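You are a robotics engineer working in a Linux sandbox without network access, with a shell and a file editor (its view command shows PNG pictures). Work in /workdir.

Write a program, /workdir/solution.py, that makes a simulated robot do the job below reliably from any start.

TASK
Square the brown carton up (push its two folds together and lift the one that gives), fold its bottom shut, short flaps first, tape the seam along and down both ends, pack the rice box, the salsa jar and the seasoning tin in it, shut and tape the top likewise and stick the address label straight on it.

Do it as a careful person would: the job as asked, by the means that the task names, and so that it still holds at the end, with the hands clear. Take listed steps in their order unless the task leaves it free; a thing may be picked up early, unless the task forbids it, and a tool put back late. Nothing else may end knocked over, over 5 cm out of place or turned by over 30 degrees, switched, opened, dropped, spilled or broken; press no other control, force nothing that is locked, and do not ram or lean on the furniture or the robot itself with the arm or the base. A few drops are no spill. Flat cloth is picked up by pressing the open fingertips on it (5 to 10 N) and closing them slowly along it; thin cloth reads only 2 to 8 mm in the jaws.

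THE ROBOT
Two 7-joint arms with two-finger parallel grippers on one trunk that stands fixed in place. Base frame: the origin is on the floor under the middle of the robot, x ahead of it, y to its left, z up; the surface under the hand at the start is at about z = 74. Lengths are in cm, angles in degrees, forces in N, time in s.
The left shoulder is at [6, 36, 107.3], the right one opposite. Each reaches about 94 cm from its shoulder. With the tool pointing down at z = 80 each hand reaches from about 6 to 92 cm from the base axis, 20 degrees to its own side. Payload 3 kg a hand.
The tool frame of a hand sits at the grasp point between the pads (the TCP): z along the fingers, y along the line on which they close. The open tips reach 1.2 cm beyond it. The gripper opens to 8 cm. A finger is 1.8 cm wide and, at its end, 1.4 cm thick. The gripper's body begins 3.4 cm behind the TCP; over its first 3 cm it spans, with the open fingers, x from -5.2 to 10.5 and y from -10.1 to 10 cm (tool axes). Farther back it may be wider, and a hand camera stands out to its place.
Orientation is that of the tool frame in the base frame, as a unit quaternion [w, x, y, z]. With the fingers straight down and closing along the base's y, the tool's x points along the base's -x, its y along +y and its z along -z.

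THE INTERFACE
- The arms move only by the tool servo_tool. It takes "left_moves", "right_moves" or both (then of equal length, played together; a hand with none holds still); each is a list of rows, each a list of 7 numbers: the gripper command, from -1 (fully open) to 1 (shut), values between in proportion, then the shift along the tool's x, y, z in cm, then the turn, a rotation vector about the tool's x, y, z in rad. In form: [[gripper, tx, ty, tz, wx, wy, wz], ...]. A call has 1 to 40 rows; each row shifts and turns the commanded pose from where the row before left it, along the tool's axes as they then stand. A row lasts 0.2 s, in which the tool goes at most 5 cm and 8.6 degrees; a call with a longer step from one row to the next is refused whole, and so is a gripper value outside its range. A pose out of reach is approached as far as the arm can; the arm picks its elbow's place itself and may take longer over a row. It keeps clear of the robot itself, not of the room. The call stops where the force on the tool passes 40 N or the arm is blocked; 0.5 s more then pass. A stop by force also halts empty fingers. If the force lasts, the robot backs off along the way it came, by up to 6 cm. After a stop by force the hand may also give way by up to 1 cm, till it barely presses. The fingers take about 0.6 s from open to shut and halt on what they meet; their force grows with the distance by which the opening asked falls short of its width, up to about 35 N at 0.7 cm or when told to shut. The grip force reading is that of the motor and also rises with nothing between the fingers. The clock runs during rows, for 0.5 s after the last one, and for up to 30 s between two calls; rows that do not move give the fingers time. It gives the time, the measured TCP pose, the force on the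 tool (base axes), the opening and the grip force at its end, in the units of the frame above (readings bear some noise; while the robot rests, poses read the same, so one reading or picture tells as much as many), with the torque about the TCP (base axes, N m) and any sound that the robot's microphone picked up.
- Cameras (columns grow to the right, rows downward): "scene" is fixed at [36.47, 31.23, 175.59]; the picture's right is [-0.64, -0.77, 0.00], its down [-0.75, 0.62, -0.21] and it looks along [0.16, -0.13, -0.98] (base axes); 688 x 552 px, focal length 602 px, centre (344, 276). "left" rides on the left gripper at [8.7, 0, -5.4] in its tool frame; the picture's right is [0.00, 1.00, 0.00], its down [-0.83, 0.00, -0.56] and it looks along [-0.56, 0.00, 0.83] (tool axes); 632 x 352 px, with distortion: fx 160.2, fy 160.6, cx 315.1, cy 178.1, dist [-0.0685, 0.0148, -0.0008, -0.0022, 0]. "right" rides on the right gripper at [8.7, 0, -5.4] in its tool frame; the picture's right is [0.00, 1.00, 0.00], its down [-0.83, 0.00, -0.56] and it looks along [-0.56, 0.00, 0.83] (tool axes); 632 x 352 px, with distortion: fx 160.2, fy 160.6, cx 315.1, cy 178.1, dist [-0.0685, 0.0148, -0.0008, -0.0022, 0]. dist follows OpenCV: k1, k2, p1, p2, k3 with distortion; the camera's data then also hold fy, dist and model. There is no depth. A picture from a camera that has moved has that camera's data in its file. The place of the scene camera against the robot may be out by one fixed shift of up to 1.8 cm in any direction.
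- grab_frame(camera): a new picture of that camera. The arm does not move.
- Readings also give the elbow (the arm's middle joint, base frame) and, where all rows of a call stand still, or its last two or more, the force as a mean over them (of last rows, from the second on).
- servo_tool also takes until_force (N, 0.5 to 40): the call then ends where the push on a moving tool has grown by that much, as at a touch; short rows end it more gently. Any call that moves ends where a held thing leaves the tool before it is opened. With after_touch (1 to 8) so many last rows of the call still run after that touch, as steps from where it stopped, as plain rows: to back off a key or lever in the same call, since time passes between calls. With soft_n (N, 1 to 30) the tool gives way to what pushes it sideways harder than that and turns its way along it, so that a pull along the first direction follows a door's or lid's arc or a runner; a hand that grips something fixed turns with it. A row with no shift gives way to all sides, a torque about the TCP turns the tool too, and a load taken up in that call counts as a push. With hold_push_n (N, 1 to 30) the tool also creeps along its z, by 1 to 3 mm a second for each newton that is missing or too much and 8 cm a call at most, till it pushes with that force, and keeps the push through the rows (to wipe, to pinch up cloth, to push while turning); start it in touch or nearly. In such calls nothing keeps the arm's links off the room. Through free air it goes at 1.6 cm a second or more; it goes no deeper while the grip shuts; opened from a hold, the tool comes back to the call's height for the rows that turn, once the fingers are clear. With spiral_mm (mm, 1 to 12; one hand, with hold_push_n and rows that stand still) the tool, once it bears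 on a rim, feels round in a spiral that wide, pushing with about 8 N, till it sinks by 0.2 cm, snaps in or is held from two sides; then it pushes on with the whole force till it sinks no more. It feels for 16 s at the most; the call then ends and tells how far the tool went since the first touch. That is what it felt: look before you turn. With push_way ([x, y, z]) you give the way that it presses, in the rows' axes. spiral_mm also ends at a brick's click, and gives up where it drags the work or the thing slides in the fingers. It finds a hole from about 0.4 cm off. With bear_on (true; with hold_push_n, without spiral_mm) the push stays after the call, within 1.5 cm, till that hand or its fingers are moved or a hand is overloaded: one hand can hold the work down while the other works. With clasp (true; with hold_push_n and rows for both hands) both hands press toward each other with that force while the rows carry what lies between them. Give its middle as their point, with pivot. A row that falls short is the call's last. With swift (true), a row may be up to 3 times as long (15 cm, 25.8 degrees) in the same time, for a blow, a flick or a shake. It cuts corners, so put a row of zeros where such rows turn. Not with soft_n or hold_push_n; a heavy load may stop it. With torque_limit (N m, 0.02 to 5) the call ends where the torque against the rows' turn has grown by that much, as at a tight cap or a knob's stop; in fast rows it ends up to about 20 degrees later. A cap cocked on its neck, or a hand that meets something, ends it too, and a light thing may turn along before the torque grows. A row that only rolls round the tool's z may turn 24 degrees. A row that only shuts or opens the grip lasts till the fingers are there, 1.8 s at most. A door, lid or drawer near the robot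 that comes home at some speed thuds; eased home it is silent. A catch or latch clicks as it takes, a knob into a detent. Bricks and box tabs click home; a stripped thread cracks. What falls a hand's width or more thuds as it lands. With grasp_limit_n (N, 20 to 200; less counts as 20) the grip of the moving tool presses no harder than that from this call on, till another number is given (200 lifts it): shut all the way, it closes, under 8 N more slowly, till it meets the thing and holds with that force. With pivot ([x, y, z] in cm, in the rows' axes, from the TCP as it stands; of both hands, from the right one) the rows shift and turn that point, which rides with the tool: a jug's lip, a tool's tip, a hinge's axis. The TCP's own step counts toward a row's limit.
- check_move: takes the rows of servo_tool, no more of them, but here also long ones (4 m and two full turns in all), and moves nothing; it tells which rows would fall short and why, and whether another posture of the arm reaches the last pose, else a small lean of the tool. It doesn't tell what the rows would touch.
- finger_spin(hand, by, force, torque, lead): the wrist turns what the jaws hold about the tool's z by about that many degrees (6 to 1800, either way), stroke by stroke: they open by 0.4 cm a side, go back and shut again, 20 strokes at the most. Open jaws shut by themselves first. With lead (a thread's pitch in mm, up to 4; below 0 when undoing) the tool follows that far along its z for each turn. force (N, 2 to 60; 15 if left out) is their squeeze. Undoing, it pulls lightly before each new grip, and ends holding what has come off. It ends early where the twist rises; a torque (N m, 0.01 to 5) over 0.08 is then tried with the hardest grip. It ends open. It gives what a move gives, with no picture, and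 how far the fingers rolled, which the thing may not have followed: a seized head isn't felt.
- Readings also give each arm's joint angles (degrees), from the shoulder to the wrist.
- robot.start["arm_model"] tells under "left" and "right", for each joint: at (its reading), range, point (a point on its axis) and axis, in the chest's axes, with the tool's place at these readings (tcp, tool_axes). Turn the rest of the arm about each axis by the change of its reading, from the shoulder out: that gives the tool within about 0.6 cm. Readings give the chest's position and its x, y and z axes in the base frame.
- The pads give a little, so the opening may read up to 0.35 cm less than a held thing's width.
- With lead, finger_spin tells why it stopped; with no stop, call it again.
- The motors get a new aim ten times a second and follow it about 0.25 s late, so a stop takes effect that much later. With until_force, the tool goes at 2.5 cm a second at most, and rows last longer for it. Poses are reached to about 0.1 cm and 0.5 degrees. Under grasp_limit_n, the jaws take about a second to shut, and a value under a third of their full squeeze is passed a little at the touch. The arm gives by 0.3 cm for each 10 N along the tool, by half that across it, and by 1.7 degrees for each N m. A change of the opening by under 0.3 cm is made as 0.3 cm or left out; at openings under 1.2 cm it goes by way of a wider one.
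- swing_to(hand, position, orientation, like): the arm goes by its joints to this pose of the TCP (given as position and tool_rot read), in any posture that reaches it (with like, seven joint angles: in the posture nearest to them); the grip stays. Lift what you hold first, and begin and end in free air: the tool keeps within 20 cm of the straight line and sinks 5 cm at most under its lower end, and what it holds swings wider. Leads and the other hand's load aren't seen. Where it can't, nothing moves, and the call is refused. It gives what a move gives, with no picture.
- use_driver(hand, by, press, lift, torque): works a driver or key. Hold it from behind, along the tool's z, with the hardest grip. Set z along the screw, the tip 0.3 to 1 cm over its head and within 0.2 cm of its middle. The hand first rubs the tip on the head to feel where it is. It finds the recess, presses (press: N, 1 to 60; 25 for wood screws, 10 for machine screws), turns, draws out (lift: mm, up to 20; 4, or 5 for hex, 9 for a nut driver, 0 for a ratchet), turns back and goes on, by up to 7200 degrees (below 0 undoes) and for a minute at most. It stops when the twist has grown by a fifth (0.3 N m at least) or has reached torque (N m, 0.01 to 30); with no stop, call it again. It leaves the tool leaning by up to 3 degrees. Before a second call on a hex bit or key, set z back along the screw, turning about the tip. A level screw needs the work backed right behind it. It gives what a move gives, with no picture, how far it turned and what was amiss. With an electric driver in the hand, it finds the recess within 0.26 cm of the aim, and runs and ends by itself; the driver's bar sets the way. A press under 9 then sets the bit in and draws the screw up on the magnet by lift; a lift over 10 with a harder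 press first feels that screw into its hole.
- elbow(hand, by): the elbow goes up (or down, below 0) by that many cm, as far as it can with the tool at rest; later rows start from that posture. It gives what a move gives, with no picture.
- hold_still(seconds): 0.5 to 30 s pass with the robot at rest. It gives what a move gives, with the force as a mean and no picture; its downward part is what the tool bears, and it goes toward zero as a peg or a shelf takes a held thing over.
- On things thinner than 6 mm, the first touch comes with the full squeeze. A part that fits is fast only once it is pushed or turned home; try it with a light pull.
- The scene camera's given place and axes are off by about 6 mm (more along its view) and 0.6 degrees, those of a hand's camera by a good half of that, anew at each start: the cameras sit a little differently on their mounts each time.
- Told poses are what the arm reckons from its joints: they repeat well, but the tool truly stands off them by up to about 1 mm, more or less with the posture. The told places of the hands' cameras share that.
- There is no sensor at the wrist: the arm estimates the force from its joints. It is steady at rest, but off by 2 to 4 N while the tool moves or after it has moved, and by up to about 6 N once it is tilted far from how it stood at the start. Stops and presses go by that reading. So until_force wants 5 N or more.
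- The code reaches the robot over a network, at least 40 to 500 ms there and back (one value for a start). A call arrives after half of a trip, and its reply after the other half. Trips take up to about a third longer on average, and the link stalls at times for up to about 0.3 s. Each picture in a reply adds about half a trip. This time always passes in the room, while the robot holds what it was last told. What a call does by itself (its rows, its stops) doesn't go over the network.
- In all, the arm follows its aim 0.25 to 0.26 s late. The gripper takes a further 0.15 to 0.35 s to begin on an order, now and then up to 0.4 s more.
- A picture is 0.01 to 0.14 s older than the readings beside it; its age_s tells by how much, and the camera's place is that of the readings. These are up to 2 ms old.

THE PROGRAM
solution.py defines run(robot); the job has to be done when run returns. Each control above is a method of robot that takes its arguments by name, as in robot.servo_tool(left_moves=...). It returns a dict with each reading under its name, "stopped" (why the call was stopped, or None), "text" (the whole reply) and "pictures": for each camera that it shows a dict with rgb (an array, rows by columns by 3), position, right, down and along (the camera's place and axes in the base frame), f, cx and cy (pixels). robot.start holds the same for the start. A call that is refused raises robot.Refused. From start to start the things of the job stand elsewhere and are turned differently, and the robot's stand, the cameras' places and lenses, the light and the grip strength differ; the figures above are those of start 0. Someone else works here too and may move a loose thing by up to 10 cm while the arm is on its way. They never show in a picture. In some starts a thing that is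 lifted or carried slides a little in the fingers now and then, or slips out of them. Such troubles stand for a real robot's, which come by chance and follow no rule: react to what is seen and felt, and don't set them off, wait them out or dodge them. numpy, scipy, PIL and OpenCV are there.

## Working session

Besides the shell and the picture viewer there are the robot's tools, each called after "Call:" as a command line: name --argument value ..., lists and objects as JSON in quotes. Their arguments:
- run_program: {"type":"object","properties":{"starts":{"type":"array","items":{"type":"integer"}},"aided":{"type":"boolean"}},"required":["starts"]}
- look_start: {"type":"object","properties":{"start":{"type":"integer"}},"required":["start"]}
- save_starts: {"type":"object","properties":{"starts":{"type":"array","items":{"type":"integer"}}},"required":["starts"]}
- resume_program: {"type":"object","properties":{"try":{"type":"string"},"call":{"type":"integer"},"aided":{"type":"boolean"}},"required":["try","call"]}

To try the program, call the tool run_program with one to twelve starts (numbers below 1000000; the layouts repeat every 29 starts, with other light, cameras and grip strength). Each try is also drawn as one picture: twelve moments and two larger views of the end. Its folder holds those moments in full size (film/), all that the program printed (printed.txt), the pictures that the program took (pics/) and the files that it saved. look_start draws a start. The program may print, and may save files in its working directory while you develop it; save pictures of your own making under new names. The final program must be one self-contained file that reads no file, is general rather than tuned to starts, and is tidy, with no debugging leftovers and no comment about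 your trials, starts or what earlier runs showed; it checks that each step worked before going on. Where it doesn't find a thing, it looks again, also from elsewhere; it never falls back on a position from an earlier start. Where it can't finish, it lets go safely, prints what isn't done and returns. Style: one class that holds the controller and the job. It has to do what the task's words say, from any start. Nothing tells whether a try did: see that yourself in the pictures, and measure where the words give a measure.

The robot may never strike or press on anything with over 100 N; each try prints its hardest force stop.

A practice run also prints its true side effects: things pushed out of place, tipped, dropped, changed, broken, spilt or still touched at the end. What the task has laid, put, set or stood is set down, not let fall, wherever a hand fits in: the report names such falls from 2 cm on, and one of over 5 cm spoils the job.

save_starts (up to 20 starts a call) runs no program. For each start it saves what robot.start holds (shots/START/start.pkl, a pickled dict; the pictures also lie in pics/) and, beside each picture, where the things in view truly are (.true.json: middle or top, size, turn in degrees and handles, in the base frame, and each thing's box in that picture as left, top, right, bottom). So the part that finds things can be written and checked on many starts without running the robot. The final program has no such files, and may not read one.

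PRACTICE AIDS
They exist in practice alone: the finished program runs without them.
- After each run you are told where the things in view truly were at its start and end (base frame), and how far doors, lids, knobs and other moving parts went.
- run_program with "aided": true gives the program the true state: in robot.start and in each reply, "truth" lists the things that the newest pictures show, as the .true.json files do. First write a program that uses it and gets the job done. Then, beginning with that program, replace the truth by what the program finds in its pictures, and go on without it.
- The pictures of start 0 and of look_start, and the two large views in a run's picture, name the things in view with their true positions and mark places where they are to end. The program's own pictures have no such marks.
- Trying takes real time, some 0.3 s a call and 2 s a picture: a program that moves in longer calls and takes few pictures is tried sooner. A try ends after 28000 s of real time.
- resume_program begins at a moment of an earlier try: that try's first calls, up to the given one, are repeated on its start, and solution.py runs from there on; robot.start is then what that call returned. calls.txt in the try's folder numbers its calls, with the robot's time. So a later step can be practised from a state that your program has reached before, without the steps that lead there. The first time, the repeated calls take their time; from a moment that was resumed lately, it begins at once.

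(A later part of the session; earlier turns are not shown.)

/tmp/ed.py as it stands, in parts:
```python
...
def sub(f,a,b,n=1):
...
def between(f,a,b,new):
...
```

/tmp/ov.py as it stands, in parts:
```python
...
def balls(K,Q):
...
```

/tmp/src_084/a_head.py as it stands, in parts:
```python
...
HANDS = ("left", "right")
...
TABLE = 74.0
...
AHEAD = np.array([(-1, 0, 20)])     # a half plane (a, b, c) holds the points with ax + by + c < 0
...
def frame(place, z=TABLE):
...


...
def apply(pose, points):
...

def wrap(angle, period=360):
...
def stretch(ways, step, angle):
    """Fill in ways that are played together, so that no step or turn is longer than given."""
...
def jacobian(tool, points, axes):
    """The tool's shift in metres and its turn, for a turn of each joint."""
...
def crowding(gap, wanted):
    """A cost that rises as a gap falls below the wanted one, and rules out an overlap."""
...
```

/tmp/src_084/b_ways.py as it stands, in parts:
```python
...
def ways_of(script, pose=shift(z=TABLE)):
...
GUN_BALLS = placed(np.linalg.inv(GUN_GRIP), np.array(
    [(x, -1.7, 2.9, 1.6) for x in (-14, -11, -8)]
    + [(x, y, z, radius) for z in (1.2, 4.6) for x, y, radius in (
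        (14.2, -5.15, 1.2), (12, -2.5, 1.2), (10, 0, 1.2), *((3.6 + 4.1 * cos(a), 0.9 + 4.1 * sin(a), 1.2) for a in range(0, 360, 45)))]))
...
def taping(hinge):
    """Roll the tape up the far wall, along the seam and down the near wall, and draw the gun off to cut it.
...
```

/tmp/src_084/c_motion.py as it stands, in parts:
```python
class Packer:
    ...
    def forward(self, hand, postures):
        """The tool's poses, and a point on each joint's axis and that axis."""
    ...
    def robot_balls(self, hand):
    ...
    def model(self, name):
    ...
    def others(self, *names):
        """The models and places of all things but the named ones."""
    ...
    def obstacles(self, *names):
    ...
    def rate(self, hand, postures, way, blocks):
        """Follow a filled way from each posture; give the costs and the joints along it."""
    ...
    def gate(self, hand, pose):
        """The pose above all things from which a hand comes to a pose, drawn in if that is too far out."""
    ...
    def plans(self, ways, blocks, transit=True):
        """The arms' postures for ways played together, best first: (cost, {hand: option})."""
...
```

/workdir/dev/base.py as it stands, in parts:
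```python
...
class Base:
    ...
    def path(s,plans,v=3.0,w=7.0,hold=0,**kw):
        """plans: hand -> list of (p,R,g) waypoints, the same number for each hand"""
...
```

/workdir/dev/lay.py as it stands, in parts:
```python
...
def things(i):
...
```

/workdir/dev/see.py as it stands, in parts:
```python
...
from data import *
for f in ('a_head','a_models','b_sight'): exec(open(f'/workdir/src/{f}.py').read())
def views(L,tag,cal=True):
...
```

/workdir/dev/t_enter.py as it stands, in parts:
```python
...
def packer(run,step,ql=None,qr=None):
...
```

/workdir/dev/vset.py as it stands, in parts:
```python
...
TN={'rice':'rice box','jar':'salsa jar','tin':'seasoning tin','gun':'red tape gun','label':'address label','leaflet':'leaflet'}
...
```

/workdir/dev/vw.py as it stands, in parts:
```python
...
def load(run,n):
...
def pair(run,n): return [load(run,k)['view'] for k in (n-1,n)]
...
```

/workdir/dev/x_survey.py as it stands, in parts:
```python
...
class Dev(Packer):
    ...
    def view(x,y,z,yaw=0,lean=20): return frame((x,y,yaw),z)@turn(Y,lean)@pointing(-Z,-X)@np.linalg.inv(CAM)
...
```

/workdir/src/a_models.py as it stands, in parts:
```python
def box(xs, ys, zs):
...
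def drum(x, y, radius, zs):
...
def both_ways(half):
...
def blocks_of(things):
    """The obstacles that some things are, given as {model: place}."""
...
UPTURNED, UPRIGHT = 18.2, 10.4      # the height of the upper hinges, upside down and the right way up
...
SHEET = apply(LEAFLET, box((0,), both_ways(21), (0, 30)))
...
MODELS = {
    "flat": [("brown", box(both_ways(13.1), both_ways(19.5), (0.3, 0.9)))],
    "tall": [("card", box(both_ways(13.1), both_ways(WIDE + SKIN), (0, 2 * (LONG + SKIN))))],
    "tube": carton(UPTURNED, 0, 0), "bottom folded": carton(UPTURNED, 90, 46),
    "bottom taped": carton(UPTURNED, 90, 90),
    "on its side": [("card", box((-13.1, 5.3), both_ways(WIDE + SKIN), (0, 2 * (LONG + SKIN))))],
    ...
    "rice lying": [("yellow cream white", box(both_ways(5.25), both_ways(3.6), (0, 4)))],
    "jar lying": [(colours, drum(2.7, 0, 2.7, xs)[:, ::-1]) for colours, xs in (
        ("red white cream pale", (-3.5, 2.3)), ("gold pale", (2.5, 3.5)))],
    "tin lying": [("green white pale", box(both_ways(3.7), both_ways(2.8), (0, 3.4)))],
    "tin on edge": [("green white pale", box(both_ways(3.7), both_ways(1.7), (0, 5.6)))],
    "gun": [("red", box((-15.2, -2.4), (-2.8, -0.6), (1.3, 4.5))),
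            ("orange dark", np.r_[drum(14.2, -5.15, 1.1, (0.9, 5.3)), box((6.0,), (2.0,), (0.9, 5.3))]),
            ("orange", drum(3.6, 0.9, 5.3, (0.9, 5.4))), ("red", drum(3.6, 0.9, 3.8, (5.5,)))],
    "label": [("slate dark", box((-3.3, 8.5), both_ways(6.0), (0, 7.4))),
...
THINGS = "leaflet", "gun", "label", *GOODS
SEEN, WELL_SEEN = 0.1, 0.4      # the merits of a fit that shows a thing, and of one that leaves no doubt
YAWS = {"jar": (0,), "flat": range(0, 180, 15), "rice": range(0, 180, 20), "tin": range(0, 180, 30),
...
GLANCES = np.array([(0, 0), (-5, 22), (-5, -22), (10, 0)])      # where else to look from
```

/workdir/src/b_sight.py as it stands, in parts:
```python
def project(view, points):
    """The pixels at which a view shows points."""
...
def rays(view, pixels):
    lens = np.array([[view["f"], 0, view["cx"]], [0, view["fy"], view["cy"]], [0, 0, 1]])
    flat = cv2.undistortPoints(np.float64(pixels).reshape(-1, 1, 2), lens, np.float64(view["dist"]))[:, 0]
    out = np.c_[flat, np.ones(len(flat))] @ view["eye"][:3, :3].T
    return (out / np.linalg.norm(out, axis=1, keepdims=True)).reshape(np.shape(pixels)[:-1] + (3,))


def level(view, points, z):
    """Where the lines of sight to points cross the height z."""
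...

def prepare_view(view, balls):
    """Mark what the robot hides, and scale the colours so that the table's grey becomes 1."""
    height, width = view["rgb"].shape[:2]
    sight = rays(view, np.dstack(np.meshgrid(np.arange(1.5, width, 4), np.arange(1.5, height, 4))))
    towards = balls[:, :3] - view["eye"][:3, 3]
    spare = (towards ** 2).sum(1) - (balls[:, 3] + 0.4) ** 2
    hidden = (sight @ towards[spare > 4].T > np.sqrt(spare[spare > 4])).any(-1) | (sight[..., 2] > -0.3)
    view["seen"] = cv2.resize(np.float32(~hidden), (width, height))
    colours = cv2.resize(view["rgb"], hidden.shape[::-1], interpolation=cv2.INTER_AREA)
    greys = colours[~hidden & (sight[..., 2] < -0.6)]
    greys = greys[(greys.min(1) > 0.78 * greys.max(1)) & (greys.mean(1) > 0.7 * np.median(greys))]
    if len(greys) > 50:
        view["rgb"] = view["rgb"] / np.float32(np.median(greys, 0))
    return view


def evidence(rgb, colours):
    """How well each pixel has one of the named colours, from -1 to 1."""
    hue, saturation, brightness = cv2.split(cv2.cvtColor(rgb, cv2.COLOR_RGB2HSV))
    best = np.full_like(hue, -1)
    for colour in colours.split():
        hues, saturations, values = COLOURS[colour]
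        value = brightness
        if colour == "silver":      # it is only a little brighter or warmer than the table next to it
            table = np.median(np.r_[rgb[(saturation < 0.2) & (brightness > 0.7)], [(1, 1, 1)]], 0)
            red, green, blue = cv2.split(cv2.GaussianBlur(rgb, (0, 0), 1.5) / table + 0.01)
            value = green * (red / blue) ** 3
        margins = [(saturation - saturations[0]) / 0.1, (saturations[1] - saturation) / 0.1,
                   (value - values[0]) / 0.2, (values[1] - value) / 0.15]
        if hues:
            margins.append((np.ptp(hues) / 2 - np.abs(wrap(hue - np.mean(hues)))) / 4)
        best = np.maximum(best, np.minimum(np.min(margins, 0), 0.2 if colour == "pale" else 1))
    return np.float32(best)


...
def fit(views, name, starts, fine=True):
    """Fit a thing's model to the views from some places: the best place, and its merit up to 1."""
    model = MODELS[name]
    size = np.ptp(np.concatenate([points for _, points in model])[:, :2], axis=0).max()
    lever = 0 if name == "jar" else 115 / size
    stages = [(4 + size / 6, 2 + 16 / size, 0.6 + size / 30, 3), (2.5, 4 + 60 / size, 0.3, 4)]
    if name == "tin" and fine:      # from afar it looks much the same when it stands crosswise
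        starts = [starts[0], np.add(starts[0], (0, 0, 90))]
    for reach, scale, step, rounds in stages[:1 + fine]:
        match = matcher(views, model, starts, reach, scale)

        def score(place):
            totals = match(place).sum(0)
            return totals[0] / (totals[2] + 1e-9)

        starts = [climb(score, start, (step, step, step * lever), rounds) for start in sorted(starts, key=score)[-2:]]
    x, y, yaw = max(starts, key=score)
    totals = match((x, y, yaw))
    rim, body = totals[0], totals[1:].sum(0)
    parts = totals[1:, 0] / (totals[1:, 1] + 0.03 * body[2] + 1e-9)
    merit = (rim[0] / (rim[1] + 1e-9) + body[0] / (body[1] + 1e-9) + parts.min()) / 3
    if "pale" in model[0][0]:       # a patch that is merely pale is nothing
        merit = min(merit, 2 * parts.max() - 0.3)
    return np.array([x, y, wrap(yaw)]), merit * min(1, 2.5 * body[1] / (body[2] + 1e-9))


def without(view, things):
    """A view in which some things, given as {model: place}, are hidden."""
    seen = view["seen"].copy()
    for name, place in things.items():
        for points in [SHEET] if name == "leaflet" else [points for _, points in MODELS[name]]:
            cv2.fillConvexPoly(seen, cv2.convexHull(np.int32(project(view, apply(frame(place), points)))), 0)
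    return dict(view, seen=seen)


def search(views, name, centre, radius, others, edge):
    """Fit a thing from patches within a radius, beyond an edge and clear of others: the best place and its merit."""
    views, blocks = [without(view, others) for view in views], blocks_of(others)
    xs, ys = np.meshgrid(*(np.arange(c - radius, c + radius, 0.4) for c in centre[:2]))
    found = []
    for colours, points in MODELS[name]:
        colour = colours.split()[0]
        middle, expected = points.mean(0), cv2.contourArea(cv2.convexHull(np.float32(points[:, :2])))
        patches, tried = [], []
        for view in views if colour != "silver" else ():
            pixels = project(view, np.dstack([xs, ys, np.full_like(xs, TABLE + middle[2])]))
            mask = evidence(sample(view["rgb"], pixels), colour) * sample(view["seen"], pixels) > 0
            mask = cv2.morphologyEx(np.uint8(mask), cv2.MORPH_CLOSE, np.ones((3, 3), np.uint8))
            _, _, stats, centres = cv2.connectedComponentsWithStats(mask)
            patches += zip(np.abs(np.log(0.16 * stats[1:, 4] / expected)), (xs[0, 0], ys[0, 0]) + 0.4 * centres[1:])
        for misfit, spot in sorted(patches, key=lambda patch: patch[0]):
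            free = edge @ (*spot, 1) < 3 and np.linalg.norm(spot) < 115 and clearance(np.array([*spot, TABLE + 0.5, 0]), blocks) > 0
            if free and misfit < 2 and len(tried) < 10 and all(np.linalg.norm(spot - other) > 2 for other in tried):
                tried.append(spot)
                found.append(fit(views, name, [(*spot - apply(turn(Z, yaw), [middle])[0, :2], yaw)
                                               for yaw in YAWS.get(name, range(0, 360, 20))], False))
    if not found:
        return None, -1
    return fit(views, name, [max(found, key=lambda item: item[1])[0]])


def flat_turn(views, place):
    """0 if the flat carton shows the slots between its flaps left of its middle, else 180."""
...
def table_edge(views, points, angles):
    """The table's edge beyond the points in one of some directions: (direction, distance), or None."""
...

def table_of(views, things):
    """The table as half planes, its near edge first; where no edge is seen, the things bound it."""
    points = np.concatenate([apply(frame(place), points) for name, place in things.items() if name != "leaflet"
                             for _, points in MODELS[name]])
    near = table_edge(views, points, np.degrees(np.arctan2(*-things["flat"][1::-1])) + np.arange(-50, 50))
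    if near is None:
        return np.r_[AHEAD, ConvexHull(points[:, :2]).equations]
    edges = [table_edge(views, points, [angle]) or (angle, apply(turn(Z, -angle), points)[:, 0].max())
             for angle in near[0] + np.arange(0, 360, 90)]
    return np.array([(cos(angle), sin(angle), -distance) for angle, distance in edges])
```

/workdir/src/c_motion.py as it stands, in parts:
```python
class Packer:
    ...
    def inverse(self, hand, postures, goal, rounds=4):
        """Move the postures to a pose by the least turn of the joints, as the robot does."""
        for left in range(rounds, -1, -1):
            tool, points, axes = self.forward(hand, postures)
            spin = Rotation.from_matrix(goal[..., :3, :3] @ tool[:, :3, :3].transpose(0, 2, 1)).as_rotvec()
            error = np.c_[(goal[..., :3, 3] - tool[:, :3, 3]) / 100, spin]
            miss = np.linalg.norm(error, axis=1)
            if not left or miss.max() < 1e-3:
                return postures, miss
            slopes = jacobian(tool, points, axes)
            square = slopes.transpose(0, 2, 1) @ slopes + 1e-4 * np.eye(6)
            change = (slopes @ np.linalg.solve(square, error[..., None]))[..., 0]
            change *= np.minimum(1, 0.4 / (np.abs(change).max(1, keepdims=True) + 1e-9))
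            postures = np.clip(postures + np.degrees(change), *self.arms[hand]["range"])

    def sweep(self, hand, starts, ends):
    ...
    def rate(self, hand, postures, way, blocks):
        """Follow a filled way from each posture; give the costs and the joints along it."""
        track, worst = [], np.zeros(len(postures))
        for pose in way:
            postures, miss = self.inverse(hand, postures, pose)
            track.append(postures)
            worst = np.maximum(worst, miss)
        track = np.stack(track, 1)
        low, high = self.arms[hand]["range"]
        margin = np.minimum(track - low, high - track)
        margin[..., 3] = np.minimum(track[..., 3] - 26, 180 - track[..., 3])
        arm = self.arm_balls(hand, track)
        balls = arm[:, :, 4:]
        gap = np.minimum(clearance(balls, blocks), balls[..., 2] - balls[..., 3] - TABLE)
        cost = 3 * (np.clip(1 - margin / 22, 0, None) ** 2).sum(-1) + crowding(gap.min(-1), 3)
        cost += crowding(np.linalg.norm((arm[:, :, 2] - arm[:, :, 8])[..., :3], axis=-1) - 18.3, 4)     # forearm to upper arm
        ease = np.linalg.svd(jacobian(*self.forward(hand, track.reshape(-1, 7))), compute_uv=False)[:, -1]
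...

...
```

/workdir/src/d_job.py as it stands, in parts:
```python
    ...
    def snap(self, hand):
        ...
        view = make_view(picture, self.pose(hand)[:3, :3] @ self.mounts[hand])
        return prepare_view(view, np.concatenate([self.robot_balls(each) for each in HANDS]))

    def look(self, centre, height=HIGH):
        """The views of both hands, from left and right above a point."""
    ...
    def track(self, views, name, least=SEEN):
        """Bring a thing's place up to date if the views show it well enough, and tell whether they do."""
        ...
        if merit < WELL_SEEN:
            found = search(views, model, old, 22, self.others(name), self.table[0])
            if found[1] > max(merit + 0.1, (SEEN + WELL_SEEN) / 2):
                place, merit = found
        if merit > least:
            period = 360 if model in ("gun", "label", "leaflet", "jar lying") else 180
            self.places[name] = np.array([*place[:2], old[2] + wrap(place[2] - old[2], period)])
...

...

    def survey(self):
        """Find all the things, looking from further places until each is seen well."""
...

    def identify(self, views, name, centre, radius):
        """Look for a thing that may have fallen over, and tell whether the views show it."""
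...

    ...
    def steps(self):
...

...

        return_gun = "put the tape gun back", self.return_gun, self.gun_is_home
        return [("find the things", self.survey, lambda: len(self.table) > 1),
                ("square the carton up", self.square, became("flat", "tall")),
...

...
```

```bash
cd /workdir; cat dev/t_enter.py | head -30; cat /tmp/t_plan.out | cut -c1-260 | tail -22
```

```text
from off import *
def packer(run,step,ql=None,qr=None):
    s=Packer.__new__(Packer); s.__dict__.update(pickle.load(open(f'/workdir/runs/{run}/state{step}.pkl','rb'))); s.reading=dict(s.reading)
    for h,q in zip(HANDS,(ql,qr)):
        if q is not None:
            s.reading[h+'_joint angles']=q; T=s.aim[h]=s.forward(h,np.array([q],float))[0][0]
            s.reading[h+'_position']=T[:3,3]; s.reading[h+'_tool_rot']=np.roll(Rotation.from_matrix(T[:3,:3]).as_quat(),1)
    return s
if __name__=='__main__':
  for run,ql,qr in (('077_start11',[-137,62,144,146,-32,91,24],[16,-23,-2,139,-2,49,4]),('077_start8',[-136,63,143,145,-33,92,24],[35,-23,-8,139,-11,50,26]),('077_start8',[-109,84,137,142,-47,112,44],[92,-44,-55,136,-48,66,52]),('077_start2',None,None)):
    s=packer(run,4,ql,qr); s.load['right']=GUN_BALLS; s.places.pop('gun')
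    ways=ways_of(sum(taping(UPTURNED),[]),frame(s.places['carton'])); B=s.obstacles('carton')
    W=stretch({h:[s.gate(h,w[0]),*w] for h,w in ways.items()},6,14)
    for h in HANDS:
        t=time.time()
        for tr in (False,True): print(run,h,tr,[(round(c,1),k[0].round().astype(int).tolist()) for c,k,st in s.postures(h,W[h],B,tr)[:2]],round(time.time()-t,1))
    print([round(c,1) for c,_ in itertools.islice(s.plans(ways,B),5)],round(s.effort(ways,B),1))
0 [46 16  0] [46 16 0] (1 0 0 0) | [52 16 6] (1,) (0 0 0 0 2 0 0) 16s | [52 16 6] (2,) (0 0 0 0 1 0 0 1) 7s | [54 16 6] (3,) (0 0 0 1 1 0 0 1) 8s | rice l | jar r | tin l
1 [50 20 80] [48 24 6] (0, 0, 0) (2 3 1 1 0 0) 28s | l | ->[ 50 62 131] | rice l | [54 16 6] (1,) (0 0 0 0 2 0 0) 4s | [54 16 6] (2,) (0 0 0 0 1 0 0 1) 5s | [54 16 6] (3,) (0 0 0 1 1 0 0 1) 7s | rice l | jar l | tin l
2 [68 11 10] [68 11 10] (7 1 0 0) | [60 14 0] (1,) (2 0 0 0 1 0 0) 3s | [60 14 0] (2,) (1 0 0 0 1 0 1 0) 4s | [60 14 0] (3,) (1 0 0 0 1 0 1 0) 4s | rice l | jar r | tin l
3 [72 16  0] [72 16 0] (7 0 0 1) | [62 14 0] (1,) (6 0 0 0 1 0 1) | [62 14 0] (2,) (4 0 0 1 1 0 0 0) 3s | [62 14 0] (3,) (4 0 0 0 1 0 0 0) 4s | rice l | jar r | tin l
4 [57 12 80] [60 8 0] (0, 0, 0) (3 3 1 3 0 0) 31s | r | ->[ 42 -36 -104] | jar r | [58 12 0] (1,) (0 0 0 0 2 0 0) 8s | [54 12 12] (2,) (1 1 0 0 1 0 0 1) 8s | [52 14 12] (3,) (1 0 1 1 1 0 0 1) 7s | rice l | jar r | tin l
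5 [56 11  0] [56 11 0] (1 3 0 0) | l | ->[ 48 48 177] | rice l | [54 16 6] (1,) (0 0 0 0 2 0 0) 9s | [54 16 6] (2,) (0 0 0 0 1 0 0 1) 4s | [54 16 6] (3,) (0 0 0 1 1 0 0 1) 5s | rice l | jar r | tin l1.4
6 [61 16 79] [56 14 12] (0, 0, 0.5) (2 1 0 1 0 0) 17s | [56 14 6] (1,) (0 0 0 0 1 0 0) 9s | [58 10 6] (2,) (1 0 0 1 0 0 1 0) 5s | [58 10 6] (3,) (1 0 0 0 0 0 1 0) 5s | rice l | jar r | tin l
7 [66 11  0] [66 11 0] (1 0 0 0) | [60 14 0] (1,) (2 0 0 0 1 0 0) 3s | [60 14 0] (2,) (1 0 0 0 1 0 1 1) 4s | [60 14 0] (3,) (1 0 0 1 1 0 1 1) 4s | rice l | jar r | tin l
8 [42 12  0] [42 14 12] (0, 0, 0) (1 1 0 0 0 1) 17s | [56 14 6] (1,) (1 1 0 0 1 0 0) 18s | [52 14 6] (2,) (0 1 1 0 1 0 0 1) 7s | [52 14 6] (3,) (0 1 1 1 1 0 0 1) 9s | rice l | jar r | tin l
9 [46 12 -6] [46 12 -6] (1 2 0 0) | [52 16 6] (1,) (1 3 0 0 2 0 0) 28s | l | ->[62 56 91] | tin l | [52 16 6] (2,) (0 0 0 0 1 0 0 0) 6s | [52 14 6] (3,) (0 0 0 0 1 0 0 0) 7s | rice l | jar r | tin l
10 [43 20 -7] [43 20 -7] (0 4 0 0) | r | ->[ 38 -22 -113] | jar r | [52 16 6] (1,) (1 0 0 0 2 0 0) 14s | [50 18 12] (2,) (1 0 0 0 1 0 0 1) 5s | [50 18 12] (3,) (0 0 0 1 1 0 0 1) 5s | rice l | jar r | tin l
11 [52 11  0] [52 11 0] (1 0 0 0) | [54 16 6] (1,) (0 0 0 0 2 0 0) 13s | [54 16 6] (2,) (0 0 0 0 1 0 0 1) 5s | [54 16 6] (3,) (0 0 0 1 1 0 0 1) 8s | rice l | jar r | tin l
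12 [64 24 96] [58 18 6] (0, 7, 0) (2 3 0 2 0 0) 14s | r | ->[ 48 -28 -58] | jar r | [54 16 6] (1,) (0 0 0 0 2 0 0) 7s | [54 16 6] (2,) (0 0 0 0 1 0 0 0) 5s | [54 16 6] (3,) (0 0 0 0 1 0 0 0) 5s | rice l | jar r | tin l
13 [61 16 13] [61 16 13] (3 4 0 0) | l | ->[ 48 58 -101] | tin l | [52 16 6] (1,) (1 0 0 0 2 0 0) 9s | [52 16 6] (2,) (0 0 0 0 2 0 0 1) 5s | [54 16 6] (3,) (0 0 0 1 1 0 0 1) 6s | rice l | jar r | tin l
14 [45 10 -6] [45 10 -6] (1 0 0 0) | [50 18 12] (1,) (1 3 1 0 1 0 0) 39s | l | ->[66 62 -1] | rice l | [48 18 12] (2,) (1 4 1 0 2 0 0 1) 41s | [48 18 18] (3,) (1 1 0 1 1 1 0 1) 9s | rice l | jar r | tin l
15 [ 62 -29 -26] [ 58 -26 -12] (180, 0, 0) (5 0 0 1 0 0) 6s | [ 58 -24 12] (1,) (7 3 0 0 1 1 1) 5s | [ 62 -20 6] (2,) (6 3 0 1 1 0 1 0) 5s | r | ->[ 40 -80 -70] | tin r | [ 60 -22 6] (3,) (6 0 0 0 1 0 1 0) 6s | rL | ->[ 58 -56 -152] | rice rL | rice r | jar r 
16 [50 13 19] [50 13 19] (0 10 0 0) | r | ->[ 38 -34 -68] | jar r | l | ->[68 56 87] | rice l | [52 16 6] (1,) (0 0 0 0 2 0 0) 26s | [52 16 6] (2,) (0 0 0 0 2 0 0 1) 21s | [54 16 6] (3,) (0 0 0 1 1 0 0 1) 8s | rice l | jar r | tin l
17 [49 20 10] [49 20 10] (0 5 0 0) | l | ->[ 42 60 166] | tin l | [52 16 6] (1,) (0 0 0 0 2 0 0) 66s | [52 16 6] (2,) (0 0 0 0 1 0 0 1) 43s | [54 16 6] (3,) (0 0 0 1 1 0 0 1) 11s | rice l | jar r | tin l
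18 [64 18 77] [58 10 0] (0, 0, 0) (3 3 0 2 0 0) 112s | r | ->[ 52 -36 13] | jar r | [58 12 0] (1,) (0 0 0 0 2 0 0) 6s | [58 10 0] (2,) (0 0 0 0 1 0 2 1) 9s | [58 8 0] (3,) (0 0 0 1 1 0 2 1) 14s | rice l | jar r | tin l
19 [61  8 26] [61 8 26] (14 3 2 0) | r | ->[ 56 -38 -83] | jar r | [54 16 6] (1,) (1 0 0 0 2 0 0) 11s | [56 10 0] (2,) (0 0 0 0 2 0 2 0) 12s | [56 10 0] (3,) (0 0 0 0 2 0 2 0) 18s | rice l | jar r | tin l
20 [ 60  14 -20] [ 60 14 -20] (7 4 1 0) 5s | l0.7 | ->[ 54 60 177] | rice l0.7 | [54 16 6] (1,) (1 0 0 0 2 0 0) 35s | [54 16 6] (2,) (0 0 0 0 1 0 0 0) 11s | [54 16 6] (3,) (0 0 0 0 1 0 0 0) 20s | rice l | jar r | tin l
21 [51 26 19] [51 26 19] (0 4 0 0) 3s | l | ->[48 62 57] | rice l | [48 22 12] (1,) (1 0 0 0 2 0 0) 13s | [50 16 6] (2,) (0 3 0 0 2 0 0 0) 19s | r | ->[ 42 -26 -120] | jar r | [50 16 6] (3,) (0 0 0 0 2 0 0 0) 22s | rice l | jar r | tin l
```

```bash
cd /workdir; cat > /tmp/a.py <<'E'
import sys; sys.path.insert(0,'/workdir/dev')
from t_enter import *
s=packer('084_start29',4); s.load['right']=GUN_BALLS; s.places.pop('gun'); print(s.places['carton'])
for place in ((52,16,6),(52.1,16.1,5.6),(52,16,5),(52,14,6),(54,16,6),(54,14,6),(56,12,6)):
    ways=ways_of(sum(taping(UPTURNED),[]),frame(place)); B=s.obstacles('carton')
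    W=stretch({h:[s.gate(h,w[0]),*w] for h,w in ways.items()},6,14)
    print(place,[round(c,1) for c,_ in itertools.islice(s.plans(ways,B,False),3)])
    for h in HANDS:
        seeds=s.seeds(h,W[h][0]); c,tr=s.rate(h,seeds,W[h],B); I=np.argsort(c)[:3]
        print('  ',h,len(seeds),[(round(c[i],1),tr[i][0].round().astype(int).tolist()) for i in I])
    if place[0]==52.1 or place==(52,16,6):
        i=I[0]
        for k,q in enumerate(tr[i]):
            if k%2==0: print('      ',k,q.round().astype(int),round(s.rate(h,q[None],W[h][k:k+1],B)[0][0],1),(np.linalg.inv(frame(place))@W[h][k])[:3,3].round())
E
dev/py /tmp/a.py 2>&1 | cut -c1-220 | sed 's/np.float64//g'
```

```text
[51.74 16.23  5.63]
(52, 16, 6) [(3.5), (3.5), (3.7)]
   left 31 [((0.5), [-29, -72, 57, 159, 59, 44, -9]), ((0.7), [-37, -83, 59, 158, 68, 55, -15]), ((1.3), [-28, -70, 56, 160, 56, 42, -7])]
   right 28 [((3.0), [92, 14, -67, 109, 100, 66, 40]), ((3.0), [85, 11, -58, 109, 98, 63, 40]), ((3.0), [72, 9, -43, 109, 95, 60, 40])]
       0 [ 92  14 -67 109 100  66  40] 0.1 [ 5. -7. 47.]
       2 [ 92  14 -67 109 100  66  40] 0.1 [ 5. -7. 47.]
       4 [ 73  41 -58  83 113  75  60] 0.2 [13.  1. 45.]
       6 [ 73  41 -58  83 113  75  60] 0.2 [13.  1. 45.]
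       8 [ 71  44 -56  83 115  76  59] 0.3 [13.  1. 41.]
       10 [ 66  51 -51  81 119  78  59] 0.6 [15.  1. 33.]
       12 [ 68  48 -51  84 118  79  60] 0.5 [13.  1. 33.]
       14 [ 70  45 -53  85 116  78  62] 0.3 [13.  1. 36.]
       16 [ 69  45 -54  82 115  78  65] 0.3 [13.  1. 38.]
       18 [ 73  41 -55  88 114  77  63] 0.3 [11.  1. 39.]
       20 [ 80  35 -56  99 112  75  62] 0.2 [ 6.  1. 38.]
       22 [ 88  27 -58 108 109  72  63] 0.2 [ 1.  1. 37.]
       24 [ 88  27 -58 108 109  72  63] 0.2 [ 1.  1. 37.]
       26 [ 88  27 -58 108 109  72  63] 0.2 [ 1.  1. 37.]
       28 [ 95  21 -60 114 109  65  53] 0.1 [-2.  1. 38.]
       30 [108   7 -64 125 112  50  29] 0.0 [-8.  1. 37.]
       32 [115  -4 -62 132 123  39  -1] 1.1 [-14.   1.  35.]
       34 [115  -9 -57 140 141  40 -35] 10.5 [-20.   1.  32.]
       36 [115  -9 -57 140 141  40 -35] 10.5 [-20.   1.  32.]
       38 [115  -9 -57 140 141  40 -35] 10.5 [-20.   1.  32.]
       40 [115  -9 -57 140 141  40 -35] 10.5 [-20.   1.  32.]
       42 [115 -14 -53 144 148  36 -44] 17.7 [-24.   1.  32.]
       44 [114 -14 -48 150 158  42 -59] 31.1 [-28.   1.  30.]
       46 [114  -4 -48 153 162  57 -67] 36.6 [-29.   1.  26.]
       48 [115   5 -48 153 163  64 -63] 38.9 [-28.   1.  22.]
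       50 [114  -7 -50 149 155  47 -46] 25.7 [-27.   1.  27.]
       52 [115 -11 -52 146 145  38 -22] 14.4 [-26.   1.  29.]
       54 [118 -14 -54 144 138  33  -2] 8.5 [-26.   1.  30.]
       56 [118 -24 -49 140 135  20   0] 6.3 [-26.   1.  37.]
       58 [121 -33 -52 136 119  10   9] 0.5 [-22.  -1.  43.]
       60 [123 -44 -59 136  75   4  39] 1.0 [-14.  -5.  47.]
(52.1, 16.1, 5.6) []
   left 33 [((0.5), [-30, -72, 56, 159, 59, 44, -10]), ((0.7), [-37, -82, 59, 158, 68, 54, -15]), ((1.3), [-40, -87, 60, 158, 72, 59, -17])]
   right 31 [((24.1), [-86, -16, 110, 109, 101, 67, 41]), ((24.2), [92, 14, -67, 109, 100, 65, 40]), ((24.3), [95, 16, -71, 109, 102, 67, 41])]
       0 [-86 -16 110 109 101  67  41] 0.1 [ 5. -7. 47.]
       2 [-86 -16 110 109 101  67  41] 0.1 [ 5. -7. 47.]
       4 [-106  -41  121   83  114   75   60] 0.2 [13.  1. 45.]
       6 [-106  -41  121   83  114   75   60] 0.2 [13.  1. 45.]
       8 [-108  -44  123   83  116   76   59] 0.3 [13.  1. 41.]
       10 [-113  -51  128   81  120   78   59] 0.7 [15.  1. 33.]
       12 [-111  -49  128   85  119   79   61] 0.5 [13.  1. 33.]
       14 [-109  -45  126   85  117   78   63] 0.3 [13.  1. 36.]
       16 [-110  -46  125   82  116   78   65] 0.3 [13.  1. 38.]
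       18 [-106  -42  124   88  115   77   64] 0.3 [11.  1. 39.]
       20 [-99 -35 123  99 113  75  63] 0.2 [ 6.  1. 38.]
       22 [-91 -28 121 108 110  72  63] 0.2 [ 1.  1. 37.]
       24 [-91 -28 121 108 110  72  63] 0.2 [ 1.  1. 37.]
       26 [-91 -28 121 108 110  72  63] 0.2 [ 1.  1. 37.]
       28 [-84 -22 118 114 110  66  53] 0.1 [-2.  1. 38.]
       30 [-70  -8 114 124 113  50  29] 0.1 [-8.  1. 37.]
       32 [-63   4 116 132 124  39  -1] 1.2 [-14.   1.  35.]
       34 [-63   9 121 140 142  39 -35] 11.2 [-20.   1.  32.]
       36 [-63   9 121 140 142  39 -35] 11.2 [-20.   1.  32.]
       38 [-63   9 121 140 142  39 -35] 11.2 [-20.   1.  32.]
       40 [-63   9 121 140 142  39 -35] 11.2 [-20.   1.  32.]
       42 [-63  14 125 143 149  36 -44] 18.8 [-24.   1.  32.]
       44 [-64  14 130 149 159  42 -60] 32.5 [-28.   1.  30.]
       46 [-64   3 130 152 163  56 -67] 37.9 [-29.   1.  26.]
       48 [-63  -6 129 153 164  64 -63] 40.5 [-28.   1.  22.]
       50 [-63   7 128 149 155  47 -46] 26.8 [-27.   1.  27.]
       52 [-62  11 126 145 146  37 -23] 15.3 [-26.   1.  29.]
       54 [-59  14 124 144 139  33  -3] 9.2 [-26.   1.  30.]
       56 [-60  24 129 140 137  19  -2] 7.3 [-26.   1.  37.]
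       58 [-57  33 126 135 122   9   6] 0.9 [-22.  -1.  43.]
       60 [-57  43 121 135  78   5  37] 1.2 [-14.  -5.  47.]
(52, 16, 5) []
   left 32 [((0.5), [-29, -72, 56, 160, 59, 44, -11]), ((0.7), [-36, -82, 59, 158, 69, 54, -16]), ((1.3), [-40, -87, 60, 158, 72, 59, -18])]
   right 32 [((26.5), [95, 15, -70, 110, 101, 65, 40]), ((26.6), [-86, -14, 112, 110, 101, 64, 40]), ((26.6), [92, 13, -66, 110, 100, 64, 40])]
(52, 14, 6) [(3.3), (3.3), (3.5)]
   left 32 [((0.7), [-28, -70, 58, 158, 56, 43, -5]), ((1.0), [-37, -85, 61, 156, 69, 57, -12]), ((1.5), [-39, -88, 61, 156, 71, 60, -13])]
   right 30 [((2.6), [87, 9, -61, 111, 96, 64, 39]), ((2.6), [-95, -9, 121, 111, 96, 63, 39]), ((2.6), [72, 7, -45, 111, 94, 61, 39])]
(54, 16, 6) [(3.2), (3.2), (3.2)]
   left 32 [((0.9), [-42, -83, 61, 155, 72, 57, -17]), ((2.7), [-38, -77, 60, 156, 67, 50, -15]), ((3.1), [-31, -65, 57, 157, 56, 39, -8])]
   right 30 [((2.2), [87, 19, -65, 106, 102, 70, 42]), ((2.2), [70, 13, -44, 105, 96, 63, 41]), ((2.2), [70, 13, -44, 105, 96, 63, 41])]
(54, 14, 6) [(2.4), (2.4), (2.5)]
   left 32 [((0.6), [-39, -79, 62, 154, 68, 52, -13]), ((1.0), [-41, -83, 62, 154, 72, 57, -14]), ((1.5), [-30, -66, 59, 156, 56, 40, -6])]
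   right 31 [((1.8), [88, 17, -67, 108, 101, 70, 41]), ((1.8), [82, 14, -59, 107, 98, 67, 40]), ((1.8), [-101, -13, 125, 107, 97, 66, 40])]
(56, 12, 6) [(1.6), (1.7), (1.7)]
   left 30 [((0.8), [-43, -79, 65, 150, 71, 53, -12]), ((0.9), [-41, -75, 65, 150, 68, 50, -11]), ((1.2), [-34, -62, 62, 152, 55, 38, -3])]
   right 30 [((0.8), [-95, -21, 111, 106, 102, 76, 41]), ((0.8), [83, 20, -67, 106, 101, 75, 41]), ((0.9), [68, 13, -48, 105, 95, 68, 40])]
```

```bash
cd /workdir; cp -r src /tmp/src_084b; cat > /tmp/e.py <<'E'
from ed import *
# IK: joints at their limits drop out
sub('c_motion','''        for left in range(rounds, -1, -1):
            tool, points, axes = self.forward(hand, postures)
''','''        (low, high), free = self.arms[hand]["range"], 1
        for left in range(rounds, -1, -1):
            tool, points, axes = self.forward(hand, postures)
''')
sub('c_motion','''            slopes = jacobian(tool, points, axes)
''','''            slopes = jacobian(tool, points, axes) * free
''')
sub('c_motion','''            postures = np.clip(postures + np.degrees(change), *self.arms[hand]["range"])
''','''            postures = postures + np.degrees(change)
            free = np.where((postures < low) | (postures > high), 0.05, 1)[:, :, None]
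            postures = np.clip(postures, low, high)
''')
sub('c_motion','''        cost = 3 * (np.clip(1 - margin / 22, 0, None) ** 2).sum(-1) + crowding(gap.min(-1), 3)
''','''        cost = sum(3 * (np.clip(1 - margin / wanted, 0, None) ** 2).sum(-1) for wanted in (22, 10))
        cost += crowding(gap.min(-1), 3)
''')
# table grey
between('b_sight','def prepare_view(','def evidence(','''def sight_lines(view):
    """The rays through every fourth pixel."""
    height, width = view["rgb"].shape[:2]
    return rays(view, np.dstack(np.meshgrid(np.arange(1.5, width, 4), np.arange(1.5, height, 4))))


def unhidden(view, balls):
    """Mark what the robot hides, and what lies far off."""
    sight, towards = sight_lines(view), balls[:, :3] - view["eye"][:3, 3]
    spare = (towards ** 2).sum(1) - (balls[:, 3] + 0.4) ** 2
    hidden = (sight @ towards[spare > 4].T > np.sqrt(spare[spare > 4])).any(-1) | (sight[..., 2] > -0.3)
    return dict(view, seen=cv2.resize(np.float32(~hidden), view["rgb"].shape[1::-1]))


def without(view, things):
    """A view in which some things, given as {model: place}, are hidden."""
    seen = view["seen"].copy()
    for name, place in things.items():
        for points in [SHEET] if name == "leaflet" else [points for _, points in MODELS[name]]:
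            cv2.fillConvexPoly(seen, cv2.convexHull(np.int32(project(view, apply(frame(place), points)))), 0)
    return dict(view, seen=seen)


def balanced(view, things, table):
    """A view with its colours scaled so that the grey of the bare table becomes 1."""
    sight = sight_lines(view)
    colours, seen, bare = (cv2.resize(image, sight.shape[1::-1], interpolation=cv2.INTER_AREA)
                           for image in (view["rgb"], view["seen"], without(view, things)["seen"]))
    spots = level(view, view["eye"][:3, 3] + sight.reshape(-1, 3), TABLE)
    inside = (spots @ table[:, :2].T + table[:, 2]).max(1).reshape(seen.shape) < 0
    for region in (bare * inside, seen):
        greys = colours[(region > 0.9) & (sight[..., 2] < -0.6) & (colours.min(2) > 0.78 * colours.max(2))]
        if len(greys) > 50:
            return dict(view, rgb=view["rgb"] / np.float32(np.median(greys[greys.mean(1) > 0.7 * np.median(greys)], 0)))
    return view


''')
s=open('/workdir/src/b_sight.py').read()
i=s.rindex('def without('); j=s.index('def search(')
open('/workdir/src/b_sight.py','w').write(s[:i]+s[j:])
between('b_sight','def table_of(','    edges = [table_edge','''def corners_of(things):
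    return np.concatenate([apply(frame(place), points) for name, place in things.items() if name != "leaflet"
                           for _, points in MODELS[name]])


def around(things, margin):
    """The half planes that hold some things with a margin."""
    return np.r_[AHEAD, ConvexHull(corners_of(things)[:, :2]).equations - (0, 0, margin)]


def table_of(views, things):
    """The table as half planes, its near edge first; where no edge is seen, the things bound it."""
    points = corners_of(things)
    near = table_edge(views, points, np.degrees(np.arctan2(*-things["flat"][1::-1])) + np.arange(-50, 50))
    if near is None:
        return around(things, 0)
''')
sub('d_job','''        return prepare_view(view, np.concatenate([self.robot_balls(each) for each in HANDS]))
''','''        view = unhidden(view, np.concatenate([self.robot_balls(each) for each in HANDS]))
        return balanced(view, self.others(), self.table)
''')
between('d_job','    def survey(self):','    def identify(','''    def seek(self, names, centre, views):
        """Find things, looking from further places until each is seen well, and give the last views."""
        merits = {}
        for offset in GLANCES:
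            views = views[-2:] + self.look(centre[:2] + offset)
            for name in names:
                if merits.get(name, 0) < WELL_SEEN:
                    place, merit = search(views, self.model(name), centre + offset, 62, self.others(name), self.table[0])
                    if merit > merits.get(name, SEEN):
                        self.places[name], merits[name] = place, merit
            if len(merits) == len(names) and min(merits.values()) > FAIRLY_SEEN:
                break
        missing = [name for name in names if name not in merits and name != "leaflet"]
        if missing:
            raise RuntimeError("not found: " + ", ".join(missing))
        return views[-2:]

    def survey(self):
        """Find the carton, then the table's near edge, the other things and the other edges."""
        self.places, self.table = {}, AHEAD
        first = self.seek(["carton"], np.array([55, 5]), [])
        self.table = around(self.others(), 6)
        views = self.look(self.places["carton"])
        self.track(views, "carton")
        self.places["carton"][2] = wrap(self.places["carton"][2] + flat_turn(views, self.places["carton"]))
        first = [balanced(view, self.others(), self.table) for view in first]
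        self.table = table_of(views, self.others())[:1]
        self.seek(THINGS, self.places["carton"][:2], first)
        self.table = table_of(views, self.others())

''')
sub('d_job','''self.survey, lambda: len(self.table) > 1)''','''self.survey, lambda: len(self.table) > 1 and "gun" in self.places)''')
sub('a_models','''SEEN, WELL_SEEN = 0.1, 0.4      # the merits of a fit that shows a thing, and of one that leaves no doubt''',
'''SEEN, FAIRLY_SEEN, WELL_SEEN = 0.1, 0.25, 0.4       # the merits of fits, up to one that leaves no doubt''')
s=open('/workdir/src/d_job.py').read().replace('(SEEN + WELL_SEEN) / 2','FAIRLY_SEEN'); open('/workdir/src/d_job.py','w').write(s)
# fallen goods
between('a_models','    "jar lying":','    "gun":','''    "jar lying": [(colours, drum(2.7, 0, 2.7, xs)[:, ::-1]) for colours, xs in (
        ("red", (-3.5, 2.3)), ("white cream red pale", (-2.6, 0.9)), ("gold pale", (2.5, 3.5)))],
    "tin lying": [("green", box((-3.7, 3.3), both_ways(2.8), (0, 3.4))),
                  ("white green pale", box((-0.8, 3.1), both_ways(2.4), (3.4,)))],
    "tin on edge": [("green white pale", box(both_ways(3.7), both_ways(1.7), (0, 5.6))),
                    ("green", box(both_ways(3.3), both_ways(1.7), (5.6,)))],
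''')
sub('b_sight','''    if "pale" in model[0][0]: ''','''    if any("pale" in colours for colours, _ in model): ''')
sub('d_job','''period = 360 if model in ("gun", "label", "leaflet", "jar lying") else 180''','''period = 360 if model in ("gun", "label", "leaflet", "jar lying", "tin lying") else 180''')
sub('b_sight','''    views, blocks = [without(view, others) for view in views], blocks_of(others)
''','''    others = {model: place for model, place in others.items() if model != "flat" or name in THINGS}
    views, blocks = [without(view, others) for view in views], blocks_of(others)
''')
E
dev/py /tmp/e.py; sed -i 's/out.append(prepare_view(make_view(\(.*\)),np.r_\(.*\)))$/out.append(balanced(unhidden(make_view(\1),np.r_\2),{},AHEAD))/' dev/see.py; grep -n balanced dev/see.py
cat > /tmp/a.py <<'E'
import sys; sys.path.insert(0,'/workdir/dev')
from vset import *
from multiprocessing import Pool
cv2.setNumThreads(1)
C=[('083_start30',279,2,'jar',62),('083_start30',305,2,'tin',62),('082_start30',295,2,'tin',62),('082_start30',252,2,'rice',62),('082_start30',252,2,'tin',62),('082_start30',252,2,'jar',62),
 ('084_start41',312,2,'tin',62),('084_start41',323,1,'tin',22),('084_start41',325,1,'tin',22),('084_start49',307,2,'tin',62),('084_start49',319,1,'tin',22),('084_start49',321,1,'tin',22),('084_start49',328,1,'tin',22),('084_start49',330,1,'tin',22),
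 ('084_start46',33,2,'tin',62),('084_start46',47,1,'tin',22),('084_start46',49,1,'tin',22),('084_start46',52,1,'tin',22),('084_start41',299,1,'tin',22),('084_start41',301,1,'tin',22)]
def job(c):
    run,n,k,name,R=c
    st=sorted(glob.glob(f'/workdir/runs/{run}/state*.pkl'))[-1]; tb=pickle.load(open(st,'rb'))['table']
    d=load(run,n); P={(d['state'] if k=='carton' else k):p for k,p in d['places'].items() if k!=name}; V=[balanced(v,P,tb) for v in (pair(run,n) if k==2 else [d['view']])]
    t=d['T'][TN[name]]; o=f"{run[1:3]}_{run[9:]}:{n} z{t['centre'][2]} yaw{t['yaw']:.0f}"
    for m in MODELS:
        if m.startswith(name):
            p,mm=search(V,m,d['places']['carton'] if R>30 else t['centre'],R,P,tb[0])
            o+=f" | {m[-6:]} {mm:.2f}"+('' if p is None else f" {p[0]-t['centre'][0]:.1f},{p[1]-t['centre'][1]:.1f},{wrap(p[2]-t['yaw'],90):.0f}")
    return o
print(*Pool(2).map(job,C),sep='\n')
E
dev/py /tmp/a.py
```

```text
11:            out.append(balanced(unhidden(make_view(e['pic'],T[:3,:3]@f['err']*cal),np.r_[e['balls']['left'],e['balls']['right']]),{},AHEAD))
83_30:279 z76.7 yaw0 | jar 0.11 -0.3,4.0,0 |  lying 0.51 -0.4,0.2,-2
83_30:305 z75.7 yaw-10 | tin 0.38 0.1,-2.7,-1 |  lying 0.27 0.0,0.2,3 | n edge 0.25 0.5,1.4,17
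82_30:295 z76.8 yaw122 | tin 0.04 -0.1,-0.3,9 |  lying 0.37 0.1,0.8,-27 | n edge 0.68 0.4,-0.7,-8
82_30:252 z77.6 yaw144 | rice 0.56 0.1,0.0,0 |  lying 0.36 0.5,2.6,27
82_30:252 z77.7 yaw-91 | tin 0.69 0.0,0.1,-0 |  lying 0.13 0.4,1.4,6 | n edge 0.12 0.2,-5.2,3
82_30:252 z77.5 yaw-140 | jar 0.43 -0.4,-0.0,-40 |  lying 0.08 44.2,76.5,24
84_41:312 z75.7 yaw101 | tin 0.43 -0.6,-1.1,21 |  lying 0.48 -0.4,-0.0,-2 | n edge 0.27 -3.3,-2.0,-1
84_41:323 z75.7 yaw101 | tin 0.44 -1.7,-0.8,-0 |  lying 0.69 -0.3,-0.2,2 | n edge 0.28 -1.9,-1.1,-11
84_41:325 z75.7 yaw101 | tin 0.16 -2.3,-0.9,16 |  lying 0.70 -0.2,-0.0,1 | n edge 0.08 -3.5,-1.1,24
84_49:307 z75.7 yaw60 | tin 0.40 -0.4,-1.1,5 |  lying 0.59 -0.2,-0.1,6 | n edge 0.40 1.7,-2.9,-5
84_49:319 z75.7 yaw60 | tin 0.56 1.6,-0.7,2 |  lying 0.63 0.1,0.1,-2 | n edge 0.03 4.1,-0.9,-2
84_49:321 z75.7 yaw60 | tin 0.58 0.8,-0.4,-0 |  lying 0.61 0.3,-0.0,-2 | n edge 0.03 2.7,-1.9,-4
84_49:328 z75.7 yaw60 | tin 0.47 1.9,-1.4,7 |  lying 0.64 0.0,0.1,1 | n edge 0.04 3.9,-2.1,-5
84_49:330 z75.7 yaw60 | tin 0.39 1.5,-1.6,16 |  lying 0.50 -0.1,0.2,0 | n edge 0.19 5.2,-1.8,-5
84_46:33 z76.4 yaw163 | tin 0.24 -1.2,-2.2,-29 |  lying 0.37 -0.2,0.3,-1 | n edge 0.38 -0.2,1.8,3
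84_46:47 z76.4 yaw163 | tin 0.18 -1.6,1.1,-26 |  lying 0.76 0.5,0.2,0 | n edge 0.29 -0.4,0.8,-1
84_46:49 z76.4 yaw163 | tin 0.31 0.6,1.8,19 |  lying 0.78 0.7,-0.0,0 | n edge 0.34 -0.9,0.5,14
84_46:52 z76.4 yaw163 | tin 0.22 -1.0,1.3,-23 |  lying 0.71 0.3,0.1,-1 | n edge 0.21 -0.8,2.5,12
84_41:299 z77.7 yaw99 | tin 0.72 -0.1,-0.0,2 |  lying 0.08 0.4,0.5,7 | n edge 0.07 -0.4,-1.8,28
84_41:301 z77.7 yaw99 | tin 0.62 -0.2,0.1,2 |  lying 0.14 -0.0,0.9,17 | n edge 0.19 -0.3,-1.7,30
```

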